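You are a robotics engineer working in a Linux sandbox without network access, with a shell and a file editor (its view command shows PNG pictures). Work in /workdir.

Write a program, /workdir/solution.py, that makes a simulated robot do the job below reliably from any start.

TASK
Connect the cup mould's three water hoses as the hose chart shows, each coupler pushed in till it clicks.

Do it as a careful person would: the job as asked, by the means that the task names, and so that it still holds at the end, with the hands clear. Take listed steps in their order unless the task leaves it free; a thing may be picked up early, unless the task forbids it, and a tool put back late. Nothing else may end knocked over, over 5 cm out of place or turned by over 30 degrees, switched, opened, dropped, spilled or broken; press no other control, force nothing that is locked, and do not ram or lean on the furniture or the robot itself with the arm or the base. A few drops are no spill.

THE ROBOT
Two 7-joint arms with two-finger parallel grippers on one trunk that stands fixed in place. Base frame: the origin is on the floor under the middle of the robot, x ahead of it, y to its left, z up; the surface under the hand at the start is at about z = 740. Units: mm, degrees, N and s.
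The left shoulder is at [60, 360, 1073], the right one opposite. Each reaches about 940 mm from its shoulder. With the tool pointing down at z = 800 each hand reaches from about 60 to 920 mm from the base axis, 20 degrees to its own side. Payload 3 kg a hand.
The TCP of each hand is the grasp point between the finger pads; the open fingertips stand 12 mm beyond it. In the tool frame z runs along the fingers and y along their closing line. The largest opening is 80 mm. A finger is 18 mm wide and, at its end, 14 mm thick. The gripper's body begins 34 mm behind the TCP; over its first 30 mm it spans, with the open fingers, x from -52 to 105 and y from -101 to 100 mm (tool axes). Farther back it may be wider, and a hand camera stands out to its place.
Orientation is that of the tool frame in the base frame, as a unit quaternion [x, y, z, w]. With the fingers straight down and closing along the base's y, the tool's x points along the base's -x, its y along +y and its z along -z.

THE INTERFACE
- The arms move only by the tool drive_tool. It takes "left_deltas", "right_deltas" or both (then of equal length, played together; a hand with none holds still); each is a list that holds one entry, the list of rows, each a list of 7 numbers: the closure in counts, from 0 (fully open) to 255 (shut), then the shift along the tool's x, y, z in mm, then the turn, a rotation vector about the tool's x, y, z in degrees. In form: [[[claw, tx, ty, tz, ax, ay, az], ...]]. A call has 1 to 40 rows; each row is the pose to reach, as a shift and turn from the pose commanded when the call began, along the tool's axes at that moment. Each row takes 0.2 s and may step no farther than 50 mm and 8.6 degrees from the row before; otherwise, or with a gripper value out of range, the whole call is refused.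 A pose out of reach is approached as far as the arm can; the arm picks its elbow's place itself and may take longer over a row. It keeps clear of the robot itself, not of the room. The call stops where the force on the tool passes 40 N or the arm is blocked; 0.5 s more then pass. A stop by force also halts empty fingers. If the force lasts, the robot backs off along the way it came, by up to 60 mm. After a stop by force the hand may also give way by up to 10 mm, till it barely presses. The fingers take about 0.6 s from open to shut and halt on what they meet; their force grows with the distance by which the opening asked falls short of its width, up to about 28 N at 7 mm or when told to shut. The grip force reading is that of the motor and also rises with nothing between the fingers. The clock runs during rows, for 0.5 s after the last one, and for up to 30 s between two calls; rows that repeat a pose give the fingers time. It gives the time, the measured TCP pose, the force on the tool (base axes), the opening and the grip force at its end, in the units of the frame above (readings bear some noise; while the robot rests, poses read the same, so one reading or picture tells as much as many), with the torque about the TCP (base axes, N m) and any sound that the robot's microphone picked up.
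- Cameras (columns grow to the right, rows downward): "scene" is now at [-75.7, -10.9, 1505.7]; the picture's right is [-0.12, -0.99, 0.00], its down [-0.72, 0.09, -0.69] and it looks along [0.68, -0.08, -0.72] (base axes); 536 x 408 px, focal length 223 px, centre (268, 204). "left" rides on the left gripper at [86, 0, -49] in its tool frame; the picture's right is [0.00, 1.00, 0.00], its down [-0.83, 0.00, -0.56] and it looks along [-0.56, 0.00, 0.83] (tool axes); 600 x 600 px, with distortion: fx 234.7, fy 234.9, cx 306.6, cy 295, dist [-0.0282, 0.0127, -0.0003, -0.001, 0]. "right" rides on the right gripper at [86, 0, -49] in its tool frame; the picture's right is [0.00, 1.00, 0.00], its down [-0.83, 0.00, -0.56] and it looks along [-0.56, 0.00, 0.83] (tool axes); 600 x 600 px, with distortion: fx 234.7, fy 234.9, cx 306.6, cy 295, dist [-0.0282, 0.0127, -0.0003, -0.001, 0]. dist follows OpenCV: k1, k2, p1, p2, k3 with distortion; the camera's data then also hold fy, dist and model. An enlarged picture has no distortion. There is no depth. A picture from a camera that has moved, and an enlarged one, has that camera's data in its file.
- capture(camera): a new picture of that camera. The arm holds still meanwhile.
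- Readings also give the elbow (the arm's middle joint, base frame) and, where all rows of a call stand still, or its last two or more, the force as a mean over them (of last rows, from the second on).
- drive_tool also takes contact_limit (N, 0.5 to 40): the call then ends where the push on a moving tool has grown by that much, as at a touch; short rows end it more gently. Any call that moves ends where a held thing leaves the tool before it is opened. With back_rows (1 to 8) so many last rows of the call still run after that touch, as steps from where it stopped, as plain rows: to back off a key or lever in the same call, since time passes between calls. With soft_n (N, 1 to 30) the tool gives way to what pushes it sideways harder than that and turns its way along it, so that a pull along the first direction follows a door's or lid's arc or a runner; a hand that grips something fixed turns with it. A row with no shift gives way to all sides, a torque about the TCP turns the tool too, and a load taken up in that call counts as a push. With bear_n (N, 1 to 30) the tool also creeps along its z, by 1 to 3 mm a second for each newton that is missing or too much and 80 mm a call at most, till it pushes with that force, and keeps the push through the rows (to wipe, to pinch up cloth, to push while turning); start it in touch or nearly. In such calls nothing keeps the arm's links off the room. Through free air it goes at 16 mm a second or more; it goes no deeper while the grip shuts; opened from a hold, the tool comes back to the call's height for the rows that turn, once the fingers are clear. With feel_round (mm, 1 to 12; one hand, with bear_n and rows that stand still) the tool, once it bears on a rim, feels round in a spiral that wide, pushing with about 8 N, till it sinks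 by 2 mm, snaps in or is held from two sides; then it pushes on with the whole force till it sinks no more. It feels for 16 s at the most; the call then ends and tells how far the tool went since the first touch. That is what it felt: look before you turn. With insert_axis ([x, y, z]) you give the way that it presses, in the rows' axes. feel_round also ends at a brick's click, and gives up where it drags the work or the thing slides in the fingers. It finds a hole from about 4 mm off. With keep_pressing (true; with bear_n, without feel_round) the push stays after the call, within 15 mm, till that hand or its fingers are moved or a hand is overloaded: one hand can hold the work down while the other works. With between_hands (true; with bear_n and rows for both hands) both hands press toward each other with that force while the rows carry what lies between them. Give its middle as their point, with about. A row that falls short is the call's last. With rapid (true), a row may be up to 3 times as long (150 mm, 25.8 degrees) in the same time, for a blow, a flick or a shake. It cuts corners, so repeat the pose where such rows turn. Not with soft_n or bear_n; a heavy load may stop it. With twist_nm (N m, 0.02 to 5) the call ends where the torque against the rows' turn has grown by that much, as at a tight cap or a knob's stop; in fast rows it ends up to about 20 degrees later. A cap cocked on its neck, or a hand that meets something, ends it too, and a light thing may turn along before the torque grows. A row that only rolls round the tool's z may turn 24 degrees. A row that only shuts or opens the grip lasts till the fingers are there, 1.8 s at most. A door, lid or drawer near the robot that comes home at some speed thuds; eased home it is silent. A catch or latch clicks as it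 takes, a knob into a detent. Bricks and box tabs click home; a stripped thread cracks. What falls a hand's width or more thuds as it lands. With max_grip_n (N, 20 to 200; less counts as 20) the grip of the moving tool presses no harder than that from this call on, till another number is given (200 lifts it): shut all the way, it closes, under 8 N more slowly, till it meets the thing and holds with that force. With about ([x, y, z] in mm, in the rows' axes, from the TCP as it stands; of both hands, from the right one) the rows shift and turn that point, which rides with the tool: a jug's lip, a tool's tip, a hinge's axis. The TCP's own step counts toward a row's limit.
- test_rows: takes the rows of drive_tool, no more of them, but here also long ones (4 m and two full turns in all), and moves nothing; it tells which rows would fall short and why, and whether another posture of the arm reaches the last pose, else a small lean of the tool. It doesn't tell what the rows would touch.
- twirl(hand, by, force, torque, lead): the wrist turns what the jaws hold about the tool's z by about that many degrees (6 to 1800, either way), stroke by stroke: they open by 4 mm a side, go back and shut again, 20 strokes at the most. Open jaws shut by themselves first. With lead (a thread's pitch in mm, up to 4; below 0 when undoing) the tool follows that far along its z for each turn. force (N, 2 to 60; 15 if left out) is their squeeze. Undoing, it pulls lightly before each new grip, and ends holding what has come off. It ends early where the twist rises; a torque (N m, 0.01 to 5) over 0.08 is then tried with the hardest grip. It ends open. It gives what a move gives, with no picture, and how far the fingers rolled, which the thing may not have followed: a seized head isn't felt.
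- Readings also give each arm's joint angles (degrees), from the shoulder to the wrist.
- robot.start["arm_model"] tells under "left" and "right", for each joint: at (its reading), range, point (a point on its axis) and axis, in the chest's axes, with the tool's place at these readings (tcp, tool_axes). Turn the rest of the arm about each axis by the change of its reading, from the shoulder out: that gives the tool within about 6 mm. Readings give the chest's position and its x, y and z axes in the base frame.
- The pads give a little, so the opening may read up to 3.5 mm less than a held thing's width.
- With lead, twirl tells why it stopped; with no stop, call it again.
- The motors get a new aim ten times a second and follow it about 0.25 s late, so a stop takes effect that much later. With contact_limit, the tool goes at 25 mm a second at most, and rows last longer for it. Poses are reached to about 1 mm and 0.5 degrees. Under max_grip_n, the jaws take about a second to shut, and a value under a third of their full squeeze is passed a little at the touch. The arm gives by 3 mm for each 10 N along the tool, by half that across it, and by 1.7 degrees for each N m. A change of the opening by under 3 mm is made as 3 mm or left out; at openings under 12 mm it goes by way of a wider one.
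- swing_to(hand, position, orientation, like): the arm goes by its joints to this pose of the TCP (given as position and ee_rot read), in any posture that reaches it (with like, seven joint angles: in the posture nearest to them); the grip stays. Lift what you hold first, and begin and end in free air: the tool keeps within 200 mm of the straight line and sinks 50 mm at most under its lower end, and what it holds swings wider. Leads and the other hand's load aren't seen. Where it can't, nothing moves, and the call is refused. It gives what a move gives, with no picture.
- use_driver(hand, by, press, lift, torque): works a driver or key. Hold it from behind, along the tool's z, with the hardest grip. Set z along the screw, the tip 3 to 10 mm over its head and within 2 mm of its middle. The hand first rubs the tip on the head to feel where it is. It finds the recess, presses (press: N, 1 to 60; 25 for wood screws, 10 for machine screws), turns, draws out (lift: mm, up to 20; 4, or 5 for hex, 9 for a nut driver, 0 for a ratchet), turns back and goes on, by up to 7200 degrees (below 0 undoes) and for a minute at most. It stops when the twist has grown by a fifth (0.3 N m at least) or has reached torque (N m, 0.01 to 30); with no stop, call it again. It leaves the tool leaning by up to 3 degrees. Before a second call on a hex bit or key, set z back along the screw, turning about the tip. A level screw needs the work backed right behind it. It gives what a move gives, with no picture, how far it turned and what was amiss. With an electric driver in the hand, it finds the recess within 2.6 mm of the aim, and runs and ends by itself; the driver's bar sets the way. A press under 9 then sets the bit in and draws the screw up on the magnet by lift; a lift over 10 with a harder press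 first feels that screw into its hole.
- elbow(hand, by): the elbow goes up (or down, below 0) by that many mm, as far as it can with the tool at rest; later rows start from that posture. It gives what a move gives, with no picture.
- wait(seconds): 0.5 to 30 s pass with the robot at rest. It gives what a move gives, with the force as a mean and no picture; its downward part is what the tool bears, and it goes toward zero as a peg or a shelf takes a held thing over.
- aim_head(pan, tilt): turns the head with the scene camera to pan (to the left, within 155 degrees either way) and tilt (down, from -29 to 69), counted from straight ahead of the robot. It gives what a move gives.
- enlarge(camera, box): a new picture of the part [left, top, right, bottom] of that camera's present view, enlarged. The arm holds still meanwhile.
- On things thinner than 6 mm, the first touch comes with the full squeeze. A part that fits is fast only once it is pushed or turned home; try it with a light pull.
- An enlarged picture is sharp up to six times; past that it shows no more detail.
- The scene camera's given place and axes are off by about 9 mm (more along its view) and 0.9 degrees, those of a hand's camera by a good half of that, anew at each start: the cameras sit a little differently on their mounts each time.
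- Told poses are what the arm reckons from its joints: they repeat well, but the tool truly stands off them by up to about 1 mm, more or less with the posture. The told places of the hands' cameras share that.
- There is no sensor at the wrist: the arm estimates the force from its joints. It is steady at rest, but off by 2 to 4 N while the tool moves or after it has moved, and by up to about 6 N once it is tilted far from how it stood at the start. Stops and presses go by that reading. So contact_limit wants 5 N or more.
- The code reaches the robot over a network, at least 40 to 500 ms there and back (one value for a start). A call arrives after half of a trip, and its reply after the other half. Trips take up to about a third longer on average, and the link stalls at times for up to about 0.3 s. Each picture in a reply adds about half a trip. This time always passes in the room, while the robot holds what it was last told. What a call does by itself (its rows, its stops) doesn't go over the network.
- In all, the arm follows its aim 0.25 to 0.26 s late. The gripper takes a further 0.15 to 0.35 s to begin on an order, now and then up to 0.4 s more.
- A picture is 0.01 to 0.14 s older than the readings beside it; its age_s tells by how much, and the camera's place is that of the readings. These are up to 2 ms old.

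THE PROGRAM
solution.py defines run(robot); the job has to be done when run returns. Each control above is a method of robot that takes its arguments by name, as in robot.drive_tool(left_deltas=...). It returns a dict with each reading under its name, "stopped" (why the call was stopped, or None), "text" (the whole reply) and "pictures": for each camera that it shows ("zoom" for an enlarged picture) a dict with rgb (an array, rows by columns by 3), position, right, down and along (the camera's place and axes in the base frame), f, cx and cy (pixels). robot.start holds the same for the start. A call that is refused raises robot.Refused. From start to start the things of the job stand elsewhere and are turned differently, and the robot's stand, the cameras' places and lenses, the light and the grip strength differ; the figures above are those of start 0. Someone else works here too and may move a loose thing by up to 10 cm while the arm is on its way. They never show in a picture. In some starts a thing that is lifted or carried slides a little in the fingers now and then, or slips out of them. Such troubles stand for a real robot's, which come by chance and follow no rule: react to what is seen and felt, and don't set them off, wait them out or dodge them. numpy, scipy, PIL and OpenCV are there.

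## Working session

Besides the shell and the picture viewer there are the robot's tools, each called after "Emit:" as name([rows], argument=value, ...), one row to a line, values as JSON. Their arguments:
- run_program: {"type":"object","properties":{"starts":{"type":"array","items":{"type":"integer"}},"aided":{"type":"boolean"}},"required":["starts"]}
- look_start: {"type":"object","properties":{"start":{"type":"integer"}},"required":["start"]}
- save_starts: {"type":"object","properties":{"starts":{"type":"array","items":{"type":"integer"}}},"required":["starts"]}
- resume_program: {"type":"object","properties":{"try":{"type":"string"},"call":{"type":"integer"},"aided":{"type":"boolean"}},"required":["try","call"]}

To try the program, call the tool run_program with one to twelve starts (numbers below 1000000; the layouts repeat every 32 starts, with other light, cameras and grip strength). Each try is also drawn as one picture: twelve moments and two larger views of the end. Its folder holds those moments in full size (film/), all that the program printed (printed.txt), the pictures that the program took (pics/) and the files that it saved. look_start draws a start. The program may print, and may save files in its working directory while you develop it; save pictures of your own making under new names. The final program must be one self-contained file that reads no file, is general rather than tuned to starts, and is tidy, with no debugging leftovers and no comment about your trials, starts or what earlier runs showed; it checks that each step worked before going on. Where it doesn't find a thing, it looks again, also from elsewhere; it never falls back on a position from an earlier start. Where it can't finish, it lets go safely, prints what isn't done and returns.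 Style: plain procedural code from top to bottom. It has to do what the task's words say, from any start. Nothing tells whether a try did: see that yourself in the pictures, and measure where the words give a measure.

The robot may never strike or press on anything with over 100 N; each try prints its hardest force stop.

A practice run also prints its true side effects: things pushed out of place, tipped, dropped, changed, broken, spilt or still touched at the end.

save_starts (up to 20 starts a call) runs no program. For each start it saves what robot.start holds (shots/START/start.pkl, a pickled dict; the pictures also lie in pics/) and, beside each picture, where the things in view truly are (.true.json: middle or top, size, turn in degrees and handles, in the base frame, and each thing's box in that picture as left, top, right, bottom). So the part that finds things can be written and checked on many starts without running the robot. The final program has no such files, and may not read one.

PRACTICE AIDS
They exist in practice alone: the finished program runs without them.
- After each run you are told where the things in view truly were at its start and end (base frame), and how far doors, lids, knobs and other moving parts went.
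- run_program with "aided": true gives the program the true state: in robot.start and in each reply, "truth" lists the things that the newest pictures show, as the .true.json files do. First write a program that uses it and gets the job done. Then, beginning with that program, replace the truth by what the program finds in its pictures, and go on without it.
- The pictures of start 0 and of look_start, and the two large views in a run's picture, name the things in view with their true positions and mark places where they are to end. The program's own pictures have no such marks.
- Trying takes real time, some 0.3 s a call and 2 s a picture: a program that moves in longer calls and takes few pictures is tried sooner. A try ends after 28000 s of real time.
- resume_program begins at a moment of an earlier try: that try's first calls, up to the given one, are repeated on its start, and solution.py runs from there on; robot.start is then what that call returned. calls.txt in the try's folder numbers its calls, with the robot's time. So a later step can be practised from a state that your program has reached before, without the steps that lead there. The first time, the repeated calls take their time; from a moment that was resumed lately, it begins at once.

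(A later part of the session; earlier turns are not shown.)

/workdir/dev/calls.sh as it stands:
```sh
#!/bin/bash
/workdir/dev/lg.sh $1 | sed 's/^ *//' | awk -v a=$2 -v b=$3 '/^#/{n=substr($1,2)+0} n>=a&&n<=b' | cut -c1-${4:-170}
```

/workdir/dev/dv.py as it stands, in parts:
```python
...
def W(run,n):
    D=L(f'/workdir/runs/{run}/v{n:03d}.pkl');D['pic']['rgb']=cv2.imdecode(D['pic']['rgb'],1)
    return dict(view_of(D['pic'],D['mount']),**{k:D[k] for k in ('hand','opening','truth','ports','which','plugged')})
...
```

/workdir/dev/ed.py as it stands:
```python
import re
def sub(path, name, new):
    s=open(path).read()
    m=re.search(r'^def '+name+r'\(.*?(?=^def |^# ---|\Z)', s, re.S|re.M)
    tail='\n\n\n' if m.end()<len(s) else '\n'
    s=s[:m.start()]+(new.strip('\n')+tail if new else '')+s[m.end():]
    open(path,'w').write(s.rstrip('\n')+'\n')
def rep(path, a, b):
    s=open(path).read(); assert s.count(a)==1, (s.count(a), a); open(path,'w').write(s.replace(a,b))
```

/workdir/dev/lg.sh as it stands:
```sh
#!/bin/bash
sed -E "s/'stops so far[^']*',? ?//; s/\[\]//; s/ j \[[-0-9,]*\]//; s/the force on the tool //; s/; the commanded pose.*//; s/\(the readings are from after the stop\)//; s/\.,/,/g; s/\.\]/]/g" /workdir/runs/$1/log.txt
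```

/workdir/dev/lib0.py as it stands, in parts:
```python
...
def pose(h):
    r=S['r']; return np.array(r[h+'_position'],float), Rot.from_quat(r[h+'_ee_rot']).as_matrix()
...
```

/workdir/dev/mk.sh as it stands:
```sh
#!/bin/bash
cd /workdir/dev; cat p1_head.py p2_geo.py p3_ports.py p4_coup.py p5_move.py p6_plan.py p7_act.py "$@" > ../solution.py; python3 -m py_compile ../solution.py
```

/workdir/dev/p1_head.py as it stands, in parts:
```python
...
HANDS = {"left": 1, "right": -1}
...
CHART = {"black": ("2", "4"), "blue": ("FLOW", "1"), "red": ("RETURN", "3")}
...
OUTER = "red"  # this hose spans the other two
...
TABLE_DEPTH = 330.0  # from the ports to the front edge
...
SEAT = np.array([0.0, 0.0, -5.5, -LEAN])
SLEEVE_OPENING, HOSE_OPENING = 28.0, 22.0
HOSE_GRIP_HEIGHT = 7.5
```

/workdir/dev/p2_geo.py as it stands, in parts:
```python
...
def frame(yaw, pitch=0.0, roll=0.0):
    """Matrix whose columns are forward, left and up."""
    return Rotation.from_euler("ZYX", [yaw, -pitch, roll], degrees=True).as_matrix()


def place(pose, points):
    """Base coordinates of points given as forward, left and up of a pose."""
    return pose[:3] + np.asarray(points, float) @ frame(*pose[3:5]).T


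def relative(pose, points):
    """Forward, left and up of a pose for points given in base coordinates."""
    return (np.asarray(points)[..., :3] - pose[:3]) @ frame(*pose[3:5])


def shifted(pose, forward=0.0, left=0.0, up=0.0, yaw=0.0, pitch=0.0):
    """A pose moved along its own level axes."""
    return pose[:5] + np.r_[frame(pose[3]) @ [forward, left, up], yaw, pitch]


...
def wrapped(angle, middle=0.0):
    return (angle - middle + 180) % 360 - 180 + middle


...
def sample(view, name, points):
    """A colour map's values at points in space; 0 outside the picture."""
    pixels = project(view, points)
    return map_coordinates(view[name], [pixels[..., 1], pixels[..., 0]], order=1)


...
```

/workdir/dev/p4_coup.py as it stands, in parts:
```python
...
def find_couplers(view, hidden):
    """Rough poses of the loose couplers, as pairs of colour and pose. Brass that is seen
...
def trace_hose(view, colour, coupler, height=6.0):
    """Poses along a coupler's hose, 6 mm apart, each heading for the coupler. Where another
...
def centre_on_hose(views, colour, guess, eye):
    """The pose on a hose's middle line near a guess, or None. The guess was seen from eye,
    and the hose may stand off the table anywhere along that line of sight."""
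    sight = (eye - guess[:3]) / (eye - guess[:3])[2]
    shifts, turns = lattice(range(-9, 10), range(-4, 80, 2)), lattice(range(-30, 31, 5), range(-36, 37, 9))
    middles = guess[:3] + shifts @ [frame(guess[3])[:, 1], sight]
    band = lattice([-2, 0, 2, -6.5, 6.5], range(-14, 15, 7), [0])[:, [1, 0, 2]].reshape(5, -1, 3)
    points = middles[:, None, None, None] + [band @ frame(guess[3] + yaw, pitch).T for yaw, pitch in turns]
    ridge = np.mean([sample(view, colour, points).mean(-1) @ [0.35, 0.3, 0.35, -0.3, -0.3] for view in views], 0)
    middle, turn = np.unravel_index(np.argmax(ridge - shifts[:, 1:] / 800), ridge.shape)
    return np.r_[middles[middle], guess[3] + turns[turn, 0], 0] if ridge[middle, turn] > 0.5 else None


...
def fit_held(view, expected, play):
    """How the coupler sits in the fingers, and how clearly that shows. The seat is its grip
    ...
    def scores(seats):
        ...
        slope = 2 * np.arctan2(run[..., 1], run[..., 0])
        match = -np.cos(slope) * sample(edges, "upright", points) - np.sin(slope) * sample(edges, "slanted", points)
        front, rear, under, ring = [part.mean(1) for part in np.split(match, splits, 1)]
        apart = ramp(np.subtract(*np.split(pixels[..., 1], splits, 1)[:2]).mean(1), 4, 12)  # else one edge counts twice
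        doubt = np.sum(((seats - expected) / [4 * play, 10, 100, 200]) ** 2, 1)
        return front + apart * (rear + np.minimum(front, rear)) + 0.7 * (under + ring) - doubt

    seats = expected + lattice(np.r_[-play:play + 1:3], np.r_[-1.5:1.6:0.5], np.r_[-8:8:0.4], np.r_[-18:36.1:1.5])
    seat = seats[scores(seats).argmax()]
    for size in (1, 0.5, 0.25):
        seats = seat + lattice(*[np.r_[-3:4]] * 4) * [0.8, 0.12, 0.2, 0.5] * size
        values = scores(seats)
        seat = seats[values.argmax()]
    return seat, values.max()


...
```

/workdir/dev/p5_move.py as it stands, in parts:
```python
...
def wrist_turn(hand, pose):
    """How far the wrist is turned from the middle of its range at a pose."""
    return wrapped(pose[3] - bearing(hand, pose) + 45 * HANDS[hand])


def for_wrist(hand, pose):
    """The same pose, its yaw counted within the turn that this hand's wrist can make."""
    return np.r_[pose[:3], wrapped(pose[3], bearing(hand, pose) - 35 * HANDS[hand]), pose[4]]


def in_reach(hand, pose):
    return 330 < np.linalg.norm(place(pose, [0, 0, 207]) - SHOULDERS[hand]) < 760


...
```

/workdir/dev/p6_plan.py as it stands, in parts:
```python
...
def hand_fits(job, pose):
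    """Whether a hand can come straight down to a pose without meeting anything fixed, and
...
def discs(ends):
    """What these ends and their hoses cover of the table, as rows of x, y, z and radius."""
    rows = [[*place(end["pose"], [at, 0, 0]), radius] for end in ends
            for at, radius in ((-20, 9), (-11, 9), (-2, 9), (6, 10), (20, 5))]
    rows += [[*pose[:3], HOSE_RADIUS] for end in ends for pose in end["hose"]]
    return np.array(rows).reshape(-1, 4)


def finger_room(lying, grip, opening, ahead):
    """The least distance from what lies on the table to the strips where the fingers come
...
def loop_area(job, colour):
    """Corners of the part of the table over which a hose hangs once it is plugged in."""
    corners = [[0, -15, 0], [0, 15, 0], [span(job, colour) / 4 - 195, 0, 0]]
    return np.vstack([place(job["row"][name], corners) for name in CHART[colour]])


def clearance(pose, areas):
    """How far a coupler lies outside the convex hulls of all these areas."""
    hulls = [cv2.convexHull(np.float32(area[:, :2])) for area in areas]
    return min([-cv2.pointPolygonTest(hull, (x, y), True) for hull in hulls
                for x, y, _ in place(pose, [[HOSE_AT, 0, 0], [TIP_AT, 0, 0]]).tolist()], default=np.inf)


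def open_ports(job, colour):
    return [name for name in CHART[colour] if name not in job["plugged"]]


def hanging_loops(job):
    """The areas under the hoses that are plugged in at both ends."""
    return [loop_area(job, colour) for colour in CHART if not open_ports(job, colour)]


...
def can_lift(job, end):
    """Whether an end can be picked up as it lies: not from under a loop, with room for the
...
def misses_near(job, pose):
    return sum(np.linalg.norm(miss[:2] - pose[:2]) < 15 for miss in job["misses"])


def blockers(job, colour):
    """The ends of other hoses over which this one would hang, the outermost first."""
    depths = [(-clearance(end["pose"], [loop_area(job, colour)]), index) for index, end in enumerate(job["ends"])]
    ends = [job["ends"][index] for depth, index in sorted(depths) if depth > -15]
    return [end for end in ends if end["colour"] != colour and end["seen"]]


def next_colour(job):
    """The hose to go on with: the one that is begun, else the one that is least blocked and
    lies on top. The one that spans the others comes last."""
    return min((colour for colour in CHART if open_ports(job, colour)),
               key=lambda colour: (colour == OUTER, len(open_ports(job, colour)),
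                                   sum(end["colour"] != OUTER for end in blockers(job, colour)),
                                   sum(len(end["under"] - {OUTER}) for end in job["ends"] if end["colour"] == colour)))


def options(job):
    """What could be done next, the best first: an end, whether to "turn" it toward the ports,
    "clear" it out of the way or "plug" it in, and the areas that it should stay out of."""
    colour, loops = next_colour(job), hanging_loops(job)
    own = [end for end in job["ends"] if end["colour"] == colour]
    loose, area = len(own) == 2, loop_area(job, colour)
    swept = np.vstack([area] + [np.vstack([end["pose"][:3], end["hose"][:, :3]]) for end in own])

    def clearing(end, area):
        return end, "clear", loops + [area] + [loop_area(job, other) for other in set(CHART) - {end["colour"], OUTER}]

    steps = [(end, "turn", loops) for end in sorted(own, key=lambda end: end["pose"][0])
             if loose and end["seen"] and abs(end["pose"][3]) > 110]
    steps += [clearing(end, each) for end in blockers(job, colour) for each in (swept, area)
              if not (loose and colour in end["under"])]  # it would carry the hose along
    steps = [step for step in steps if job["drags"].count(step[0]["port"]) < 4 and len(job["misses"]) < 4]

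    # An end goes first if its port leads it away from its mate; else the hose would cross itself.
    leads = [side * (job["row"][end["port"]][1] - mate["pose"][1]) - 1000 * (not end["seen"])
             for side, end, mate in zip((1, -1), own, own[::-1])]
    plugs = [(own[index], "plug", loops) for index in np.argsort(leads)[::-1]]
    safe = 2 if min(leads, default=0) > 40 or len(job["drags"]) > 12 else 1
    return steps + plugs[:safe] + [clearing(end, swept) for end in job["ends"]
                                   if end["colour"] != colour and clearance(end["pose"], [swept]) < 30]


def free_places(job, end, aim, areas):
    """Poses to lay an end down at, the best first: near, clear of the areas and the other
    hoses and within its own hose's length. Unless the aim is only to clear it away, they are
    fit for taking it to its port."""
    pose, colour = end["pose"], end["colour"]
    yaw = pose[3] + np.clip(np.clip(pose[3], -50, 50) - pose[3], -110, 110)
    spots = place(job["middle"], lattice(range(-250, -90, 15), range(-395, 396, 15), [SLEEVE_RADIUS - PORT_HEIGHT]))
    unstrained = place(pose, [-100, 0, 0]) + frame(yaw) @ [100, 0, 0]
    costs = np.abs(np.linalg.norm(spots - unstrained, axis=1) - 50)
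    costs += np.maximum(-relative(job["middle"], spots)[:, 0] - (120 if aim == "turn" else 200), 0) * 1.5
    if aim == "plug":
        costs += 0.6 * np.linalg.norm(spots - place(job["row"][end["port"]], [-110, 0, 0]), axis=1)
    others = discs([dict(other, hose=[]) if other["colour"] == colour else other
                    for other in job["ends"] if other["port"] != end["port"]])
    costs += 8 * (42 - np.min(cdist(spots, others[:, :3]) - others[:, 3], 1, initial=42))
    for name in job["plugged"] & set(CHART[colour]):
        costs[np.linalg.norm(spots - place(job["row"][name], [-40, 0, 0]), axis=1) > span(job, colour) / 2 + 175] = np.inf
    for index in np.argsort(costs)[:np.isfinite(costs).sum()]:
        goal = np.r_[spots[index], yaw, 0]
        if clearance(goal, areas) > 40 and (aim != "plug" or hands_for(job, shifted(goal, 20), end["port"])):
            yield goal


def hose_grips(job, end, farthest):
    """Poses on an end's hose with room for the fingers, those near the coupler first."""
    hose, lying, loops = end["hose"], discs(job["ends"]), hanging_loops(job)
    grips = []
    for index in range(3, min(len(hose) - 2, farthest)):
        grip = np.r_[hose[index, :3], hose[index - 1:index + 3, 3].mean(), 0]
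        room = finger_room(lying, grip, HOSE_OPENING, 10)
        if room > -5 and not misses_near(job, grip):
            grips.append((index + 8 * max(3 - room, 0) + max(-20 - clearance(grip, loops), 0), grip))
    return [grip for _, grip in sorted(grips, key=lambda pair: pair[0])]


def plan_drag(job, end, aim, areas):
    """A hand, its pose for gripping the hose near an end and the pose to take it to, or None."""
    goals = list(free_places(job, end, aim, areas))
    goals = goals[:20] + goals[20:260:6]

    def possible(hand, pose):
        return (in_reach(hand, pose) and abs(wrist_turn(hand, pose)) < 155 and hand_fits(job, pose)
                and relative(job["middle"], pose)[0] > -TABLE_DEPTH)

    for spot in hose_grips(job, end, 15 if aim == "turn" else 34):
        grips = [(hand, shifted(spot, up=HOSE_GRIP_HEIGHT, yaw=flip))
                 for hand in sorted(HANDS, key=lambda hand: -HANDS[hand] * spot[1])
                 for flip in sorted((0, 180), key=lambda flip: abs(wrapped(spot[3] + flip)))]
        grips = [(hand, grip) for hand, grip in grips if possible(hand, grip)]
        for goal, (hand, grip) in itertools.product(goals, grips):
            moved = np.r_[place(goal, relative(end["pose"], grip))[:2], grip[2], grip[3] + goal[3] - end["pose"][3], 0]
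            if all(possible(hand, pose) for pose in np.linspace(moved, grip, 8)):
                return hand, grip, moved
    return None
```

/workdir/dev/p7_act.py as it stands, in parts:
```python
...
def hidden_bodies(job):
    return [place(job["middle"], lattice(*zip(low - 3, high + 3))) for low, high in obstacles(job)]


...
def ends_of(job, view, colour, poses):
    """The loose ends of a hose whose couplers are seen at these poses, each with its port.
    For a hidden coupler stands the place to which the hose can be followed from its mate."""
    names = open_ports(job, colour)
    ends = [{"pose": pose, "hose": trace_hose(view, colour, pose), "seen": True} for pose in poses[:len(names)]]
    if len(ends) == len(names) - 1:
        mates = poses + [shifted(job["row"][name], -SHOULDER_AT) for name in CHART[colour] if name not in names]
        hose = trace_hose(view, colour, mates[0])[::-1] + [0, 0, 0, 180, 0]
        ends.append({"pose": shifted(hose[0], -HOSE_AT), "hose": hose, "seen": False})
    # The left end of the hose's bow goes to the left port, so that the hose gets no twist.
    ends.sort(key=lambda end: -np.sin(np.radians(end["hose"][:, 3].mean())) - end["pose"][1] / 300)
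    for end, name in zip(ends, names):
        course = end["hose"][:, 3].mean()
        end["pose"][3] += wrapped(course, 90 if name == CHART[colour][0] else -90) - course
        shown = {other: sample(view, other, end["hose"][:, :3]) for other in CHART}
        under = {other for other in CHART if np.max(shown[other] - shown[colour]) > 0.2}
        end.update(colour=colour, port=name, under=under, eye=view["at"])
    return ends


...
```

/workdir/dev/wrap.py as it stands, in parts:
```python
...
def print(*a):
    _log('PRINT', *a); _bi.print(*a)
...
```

```bash
cd /workdir/dev && python3 sm.py 015
```

```text
== 0 | 30 clear:R | 45 r:4 ok | 65 clear:1 | 80 plug:2 | 95 r:2 ok | 115 l:F ok | 137 plug:1 | 154 r:1 ok | 174 plug:R | 189 plug:R | 204 l:R ok | 227 r:3 ok | CHECK DONE 262
== 1 | 30 clear:R | 45 plug:4 | 62 r:4 ok | 84 r:2 ok | 104 l:1 ok | 126 l:F ok | 146 plug:R | 163 l:R ok | 186 r:3 ok | CHECK DONE 221
== 2 | 30 clear:R | 45 r:4 ok | 65 r:2 ok | 85 l:1 ok | 107 l:F ok | 127 r:R | 144 l:R ok | 166 r:3 ok | CHECK DONE 201
== 6 | 30 r:4 ok | 50 clear:R | 65 r:2 ok | 85 l:1 ok | 107 l:F ok | 127 r:R | 143 l:R ok | 166 r:3 ok | CHECK 2.00 DONE 201
== 12 | 30 r:4 ok | 50 clear:R | 65 plug:2 | 80 plug:2 | 98 r:2 ok | 118 l:F ok | 140 r:1 ok | 162 r:R | 176 l:R ok | 199 r:3 ok | CHECK DONE 234
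== 14 | 30 clear:R | 45 r:4 ok | 65 r:2
== 18 | 30 clear:R | 45 r:4 ok | 65 clear:1 | 82 l:2 ok | 102 l:1 ok | 122 l:F ok | 142 l:R ok | 163 r:3 ok | CHECK DONE 198
== 20 | 30 clear:R | 45 r:4 ok | 65 plug:2 pop#74 | CHECK None | 82 r:4 ok | 102 plug:2 | 123 plug:2=None | 132 plug:2=None | 141 plug:2=None | 150 plug:2 | 165 plug:2 | 186 r:2 !pick_up | 197 r:2 !pick_up | 208 plug:2 | 223 r:2 ok | 243 l:F ok | 265 r:1 ok | 287 r:R | 302 l:R ok | 324 r:3 ok | CHECK DONE 359
== 22 | 30 turn:4 !drag | 42 turn:4 | 57 turn:2 | 72 turn:4 | 87 turn:4 | 102 plug:2 | 117 plug:2 | 132 plug:2 | 147 r:2 ok | 167 clear:3 | 191 plug:4 | 215 plug:4 | 239 plug:4 | 263 plug:4 | 287 r:4 fit-0.43 !pick_up | 303 r:4 fit-0.44 !pick_up | 319 plug:4 | 343 clear:3 | 367 r:4 !pick_up | 387 r:4 !pick_up | 407 plug:4 | 431 r:4 ok | 460 r:1 ok | 489 l:F ok | 520 r:3 ok | 551 plug:R? | 575 plug:R? | 599 plug:R? | 623 plug:R? | 647 plug:R? | 664 l:R ok | CHECK DONE 697
== 23 | 30 clear:R | 45 r:4 ok | 65 l:2 ok | 93 l:F ok | 113 plug:1 | 128 l:1 ok | 148 l:R ok | 169 r:3 ok | CHECK DONE 204
```

```bash
cd /workdir/runs/015_start14 && ls | grep -v pkl; ls -la --time-style=full-iso *.pkl | tail -2; cat printed.txt | tail; tail -3 calls.txt | cut -c1-300; tail -4 log.txt | cut -c1-200; cd /workdir/dev; python3 sv.py 015_start20:45,65,82,102,123,165,186,208 015_start22:42,57,72,87,102,117,147,167,191,239,287,343,367,520,551,647
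```

```text
calls.txt
film
film.png
log.txt
pics
printed.txt
solution.py
-rw-r--r-- 1 agent agent 404405 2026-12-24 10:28:54.639634302 +0000 v074.pkl
-rw-r--r-- 1 agent agent 351833 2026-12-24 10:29:07.775949368 +0000 v077.pkl
75 130.6 s drive_tool
76 132.9 s drive_tool
77 133.2 s enlarge
      #73 t=125.1 r n=6 c=255 [541.3,3.4,814.8,65.4,14.9] F [-1.,-1.7,-1.2] op 16.5 j [14,32,21,124,-10,14,-26]  
      = fit_held view74 [0.,0.,-5.5,-15.] 6 -> ([0.6,0.1,-5.1,-13.6] 2.03) err [-0.6,-1.3,0.3] tilt 91
      #75 t=130.6 r n=12 c=255 [634.1,-29.4,835.7,-0.1,13.8] F [-0.7,-0.3,0.1] op 16.5 j [39,35,-9,111,-6,23,37]  
      #76 t=132.9 r n=8 c=255 [658.9,-29.9,796.1,-0.1,13.7] F [-1.9,-0.5,-1.] op 16.5 j [37,42,-8,104,-5,22,36]  
```

View /workdir/v/a.png

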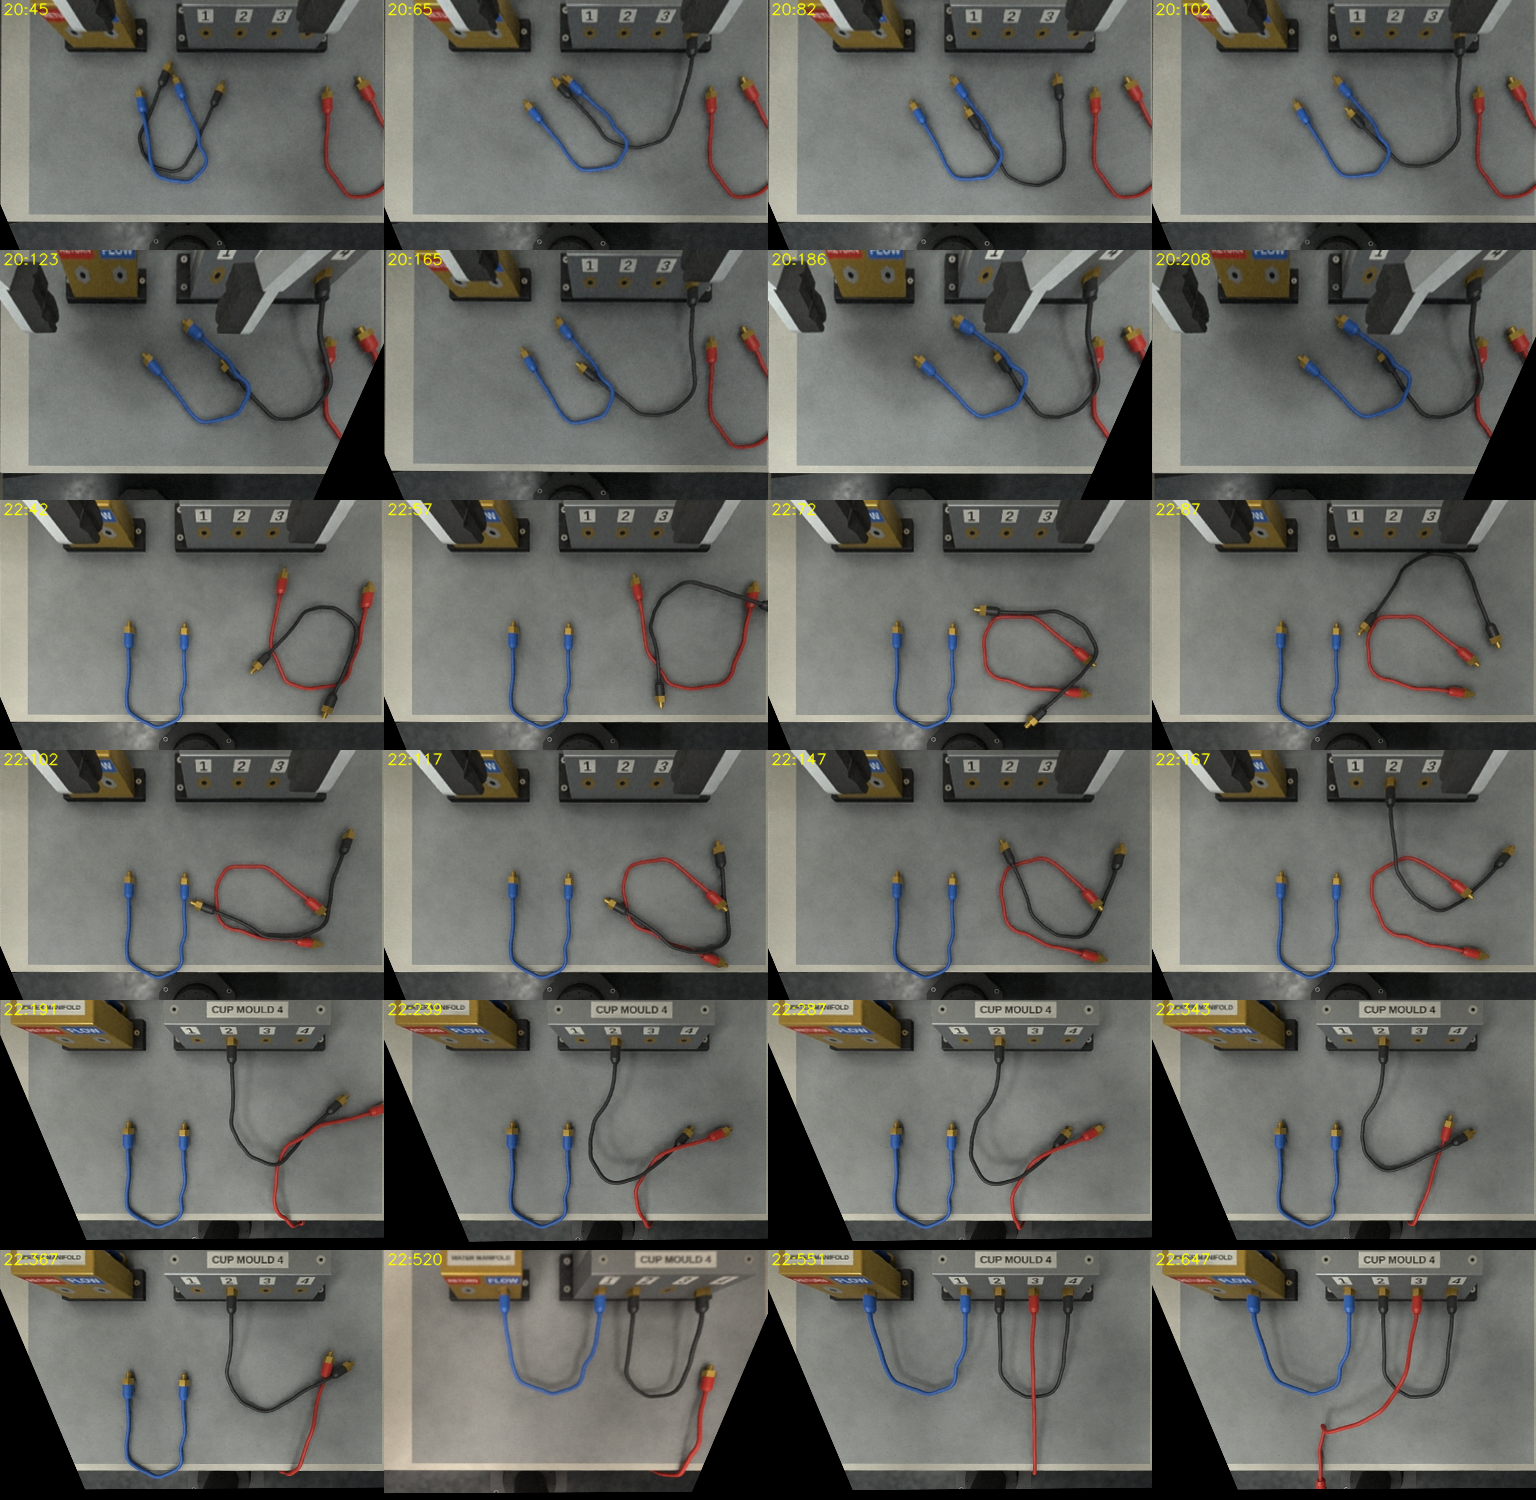

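```bash
cd /workdir/dev; cat /sys/fs/cgroup/memory.max /sys/fs/cgroup/memory.peak /sys/fs/cgroup/memory.events 2>&1 | tr '\n' ' '; free -m | head -2; dmesg 2>/dev/null | grep -i -E "oom|killed" | tail -2 | cut -c1-200; df -h /workdir | tail -1; du -sh /workdir/runs; cat > t11.py <<'EOF'
from dv import *
import tracemalloc
def T(n,f):
    tracemalloc.start(); t=time.time(); o=f(); print(n,round(tracemalloc.get_traced_memory()[1]/1e6),'MB',round(time.time()-t,1),'s',str(o)[:80]); tracemalloc.stop(); return o
v=W('015_start14',77); T('held',lambda:fit_held(v,SEAT,6))
v=W('015_start14',30); row=v['ports']; job=dict(row=row,middle=np.mean([row['RETURN'],row['4']],0),plugged=set())
F=T('find',lambda:find_couplers(v,hidden_bodies(job)))
T('find',lambda:find_couplers(v,[]))
T('hose',lambda:centre_on_hose([v,v],F[0][0],trace_hose(v,*F[0][:2])[5],v['at']))
EOF
python3 t11.py; ./calls.sh 015_start20 64 76 220 | grep -v '^[<>]'
```

```text
cat: /sys/fs/cgroup/memory.max: No such file or directory cat: /sys/fs/cgroup/memory.peak: No such file or directory cat: /sys/fs/cgroup/memory.events: No such file or directory                total        used        free      shared  buff/cache   available
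Mem:            3984         365        2772          13        1075        3619
/dev/vda        252G  4.2G   78G   6% /
2.7G	/workdir/runs
held 641 MB 1.5 s (array([  0.2,   0. ,  -5.7, -13.6]), np.float64(1.538895956973173))
find 17 MB 0.1 s [('red', array([ 668. , -280.4,  752. ,    4. ,    0. ,    0. ]), np.float32(3.4
find 85 MB 0.6 s [('red', array([ 668. , -280.4,  752. ,    4. ,    0. ,    0. ]), np.float32(3.4
hose 188 MB 0.5 s [ 608.8 -280.7  756.    -6.     0. ]
#64 t=102.0 swing r [538.4,-123.1,1040.5,-0.4,-14.9] 
= plan_drag  black[654,-62,44]/70_u>2 plug () -> (right [532.9,-211.3,753.5,271.2,0] [462.7,-247.7,753.5,271.2,0]) 
#66 t=106.1 r n=13 c=0 [498.8,-252.1,888.3,-88.7,-0.2] F [0,-0.7,0.6] op 79.6  
#68 t=107.2 r n=2 c=0 [569.3,-251,888.2,-88.5,0.2] F [-0.4,-0.4,1.2] op 79.6  
= centre_on_hose (view67 view69) black [532.9,-211.3,746,271.2,0] [466,-124.3,1107.3] -> [535.7,-212.3,742,281.2,0] 
#70 t=109.4 r n=2 c=185 [535.5,-212.1,863.1,-78.7,0] F [-0.3,0.2,1.1] op 22.4  
#71 t=111.0 r n=5 c=185 [535.4,-211.5,777.6,-78.7,0.3] F [-0.2,0,1.6] op 22.4  
#72 t=113.2 r n=8 c=185 [535.9,-212.4,753.2,-78.7,-0.2] F [0.4,-0.1,0.3] op 22.4 {'contact_limit': 8} 
#73 t=114.6 r n=2 c=255 [535.9,-212.5,753.1,-78.8,-0.2] F [0.3,-0.1,0.3] op 6.2 {'max_grip_n': 40} 
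#74 t=117.0 r n=9 c=255 [463,-247.7,777.8,-88.9,-0] F [-0.7,-0.4,-0.5] op 6.2  ['heard: pop']
#75 t=118.7 r n=6 c=255 [462.7,-247.9,755.4,-88.9,-0.2] F [-0.4,0.1,1.3] op 6.2 {'contact_limit': 8} 
#76 t=120.1 r n=2 c=153 [462.7,-247.9,755.5,-88.9,-0.2] F [-0.2,0.3,1.5] op 32.2 {'max_grip_n': 40} 
```

```bash
cd /workdir/dev && rm -rf ../runs/00[2-9]_*/pics ../runs/01[0-5]_*/pics && python3 - <<'EOF'
from ed import *
rep('p4_coup.py','''    seat = seats[scores(seats).argmax()]
''','''    seat = seats[np.hstack([scores(part) for part in np.array_split(seats, 30)]).argmax()]
''')
rep('p4_coup.py','''    points = middles[:, None, None, None] + [band @ frame(guess[3] + yaw, pitch).T for yaw, pitch in turns]
    ridge = np.mean([sample(view, colour, points).mean(-1) @ [0.35, 0.3, 0.35, -0.3, -0.3] for view in views], 0)
''','''    shown = [[sample(view, colour, middles[:, None, None] + band @ frame(guess[3] + yaw, pitch).T).mean(-1)
              for yaw, pitch in turns] for view in views]
    ridge = (np.mean(shown, 0) @ [0.35, 0.3, 0.35, -0.3, -0.3]).T
''')
sub('p6_plan.py','next_colour','''
def next_colour(job):
    """The hose to go on with: one that lies on top, is least blocked and is already begun.
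    The one that spans the others comes last."""
    loose = {colour for colour in CHART if colour != OUTER and len(open_ports(job, colour)) == 2}
    return min((colour for colour in CHART if open_ports(job, colour)),
               key=lambda colour: (colour == OUTER,
                                   any(end["under"] & loose for end in job["ends"] if end["colour"] == colour),
                                   sum(end["colour"] != OUTER for end in blockers(job, colour)),
                                   len(open_ports(job, colour))))
''')
sub('p6_plan.py','options','''
def options(job):
    """What could be done next, the best first: an end, whether to "turn" it toward the ports,
    "clear" it out of the way or "plug" it in, and the areas that it should stay out of."""
    colour, loops = next_colour(job), hanging_loops(job)
    own = [end for end in job["ends"] if end["colour"] == colour]
    area = loop_area(job, colour)
    swept = np.vstack([area] + [np.vstack([end["pose"][:3], end["hose"][:, :3]]) for end in own])

    def clearing(end, area):
        return end, "clear", loops + [area] + [loop_area(job, other) for other in set(CHART) - {end["colour"], OUTER}]

    def effort(step):
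        end, aim, _ = step
        if aim == "plug":
            return -1 if can_lift(job, end) else job["drags"].count(end["port"]) + 0.5
        return job["drags"].count(end["port"]) + (0 if any(end["colour"] in each["under"] for each in own) else 2)

    first = [(end, "turn", loops) for end, mate in itertools.permutations(job["ends"], 2)
             if end["colour"] == mate["colour"] and end["seen"] and mate["seen"]
             and abs(end["pose"][3] + mate["pose"][3]) / 2 > 90]
    first += [clearing(end, each) for end in blockers(job, colour) for each in (swept, area)
              if len(own) < 2 or colour not in end["under"]]  # else it would carry the hose along
    first = [step for step in first if job["drags"].count(step[0]["port"]) < 4 and len(job["misses"]) < 4]

    # An end goes first if its port leads it away from its mate; else the hose would cross itself.
    leads = [side * (job["row"][end["port"]][1] - mate["pose"][1]) - 1000 * (not end["seen"])
             for side, end, mate in zip((1, -1), own, own[::-1])]
    either = min(leads, default=0) > 40 or len(job["drags"]) > 12
    steps = [(own[index], "plug", loops) for index in np.argsort(leads)[::-1][:1 + either]]
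    steps += [clearing(end, swept) for end in sorted(job["ends"], key=lambda end: clearance(end["pose"], [swept]))
              if end["colour"] != colour and end["seen"] and clearance(end["pose"], [swept]) < 30]
    return first + sorted(steps, key=effort)
''')
rep('p6_plan.py','''    yaw = pose[3] + np.clip(np.clip(pose[3], -50, 50) - pose[3], -110, 110)
''','''    slant, turn = {"turn": (0, 160), "clear": (50, 30), "plug": (50, 110)}[aim]
    yaw = pose[3] + np.clip(np.clip(pose[3], -slant, slant) - pose[3], -turn, turn)
''')
sub('p6_plan.py','hose_grips','''
def hose_grips(job, end, aim):
    """Poses on an end's hose with room for the fingers, the best first, each with the length
    of the hose beyond it. A hose is turned by its middle, else drawn from near the coupler."""
    hose, lying, loops = end["hose"], discs(job["ends"]), hanging_loops(job)
    best = len(hose) // 2 if aim == "turn" else 3
    grips = []
    for index in range(3, min(len(hose) - 2, max(best + 8, 34))):
        grip = np.r_[hose[index, :3], hose[index - 1:index + 3, 3].mean(), 0]
        room = finger_room(lying, grip, HOSE_OPENING, 10)
        if room > -5 and not misses_near(job, grip):
            cost = abs(index - best) + 8 * max(3 - room, 0) + max(-20 - clearance(grip, loops), 0)
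            grips.append((cost, grip, 6 * (len(hose) - index)))
    return [each[1:] for each in sorted(grips, key=lambda each: each[0])]
''')
sub('p6_plan.py','plan_drag','''
def plan_drag(job, end, aim, areas):
    """A hand, its pose for gripping an end's hose and the pose to take it to, or None."""
    goals = list(free_places(job, end, aim, areas))
    goals = goals[:20] + goals[20:260:6]
    anchors = [place(job["row"][name], [-60, 0, 0]) for name in job["plugged"] & set(CHART[end["colour"]])]

    def possible(hand, pose):
        return (in_reach(hand, pose) and abs(wrist_turn(hand, pose)) < 155 and hand_fits(job, pose)
                and relative(job["middle"], pose)[0] > -TABLE_DEPTH)

    def pull(pose):
        return max([np.linalg.norm(anchor - pose[:3]) for anchor in anchors], default=0)

    for spot, length in hose_grips(job, end, aim):
        grips = [(hand, shifted(spot, up=HOSE_GRIP_HEIGHT, yaw=flip))
                 for hand in sorted(HANDS, key=lambda hand: -HANDS[hand] * spot[1])
                 for flip in sorted((0, 180), key=lambda flip: abs(wrapped(spot[3] + flip)))]
        grips = [(hand, for_wrist(hand, grip)) for hand, grip in grips if possible(hand, grip)]
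        for goal, (hand, grip) in itertools.product(goals, grips):
            x, y, _ = place(goal, relative(end["pose"], grip))
            moved = np.array([x, y, grip[2], grip[3] + goal[3] - end["pose"][3], 0])
            if (pull(moved) <= max(pull(grip), 0.85 * length - 20) and np.allclose(for_wrist(hand, moved), moved)
                    and all(possible(hand, pose) for pose in np.linspace(moved, grip, 8))):
                return hand, grip, moved
    return None
''')
rep('p7_act.py','''    ends.sort(key=lambda end: -np.sin(np.radians(end["hose"][:, 3].mean())) - end["pose"][1] / 300)
''','''    ends.sort(key=lambda end: end["hose"][0, 3] - end["hose"][-5:, 3].mean() - end["pose"][1] / 2)
''')
EOF
./mk.sh main.py wrap.py; python3 t11.py
```

```text
held 48 MB 1.2 s (array([  0.2,   0. ,  -5.7, -13.6]), np.float64(1.538895956973173))
find 17 MB 0.1 s [('red', array([ 668. , -280.4,  752. ,    4. ,    0. ,    0. ]), np.float32(3.4
find 85 MB 0.6 s [('red', array([ 668. , -280.4,  752. ,    4. ,    0. ,    0. ]), np.float32(3.4
hose 10 MB 0.5 s [ 608.8 -280.7  756.    -6.     0. ]
```

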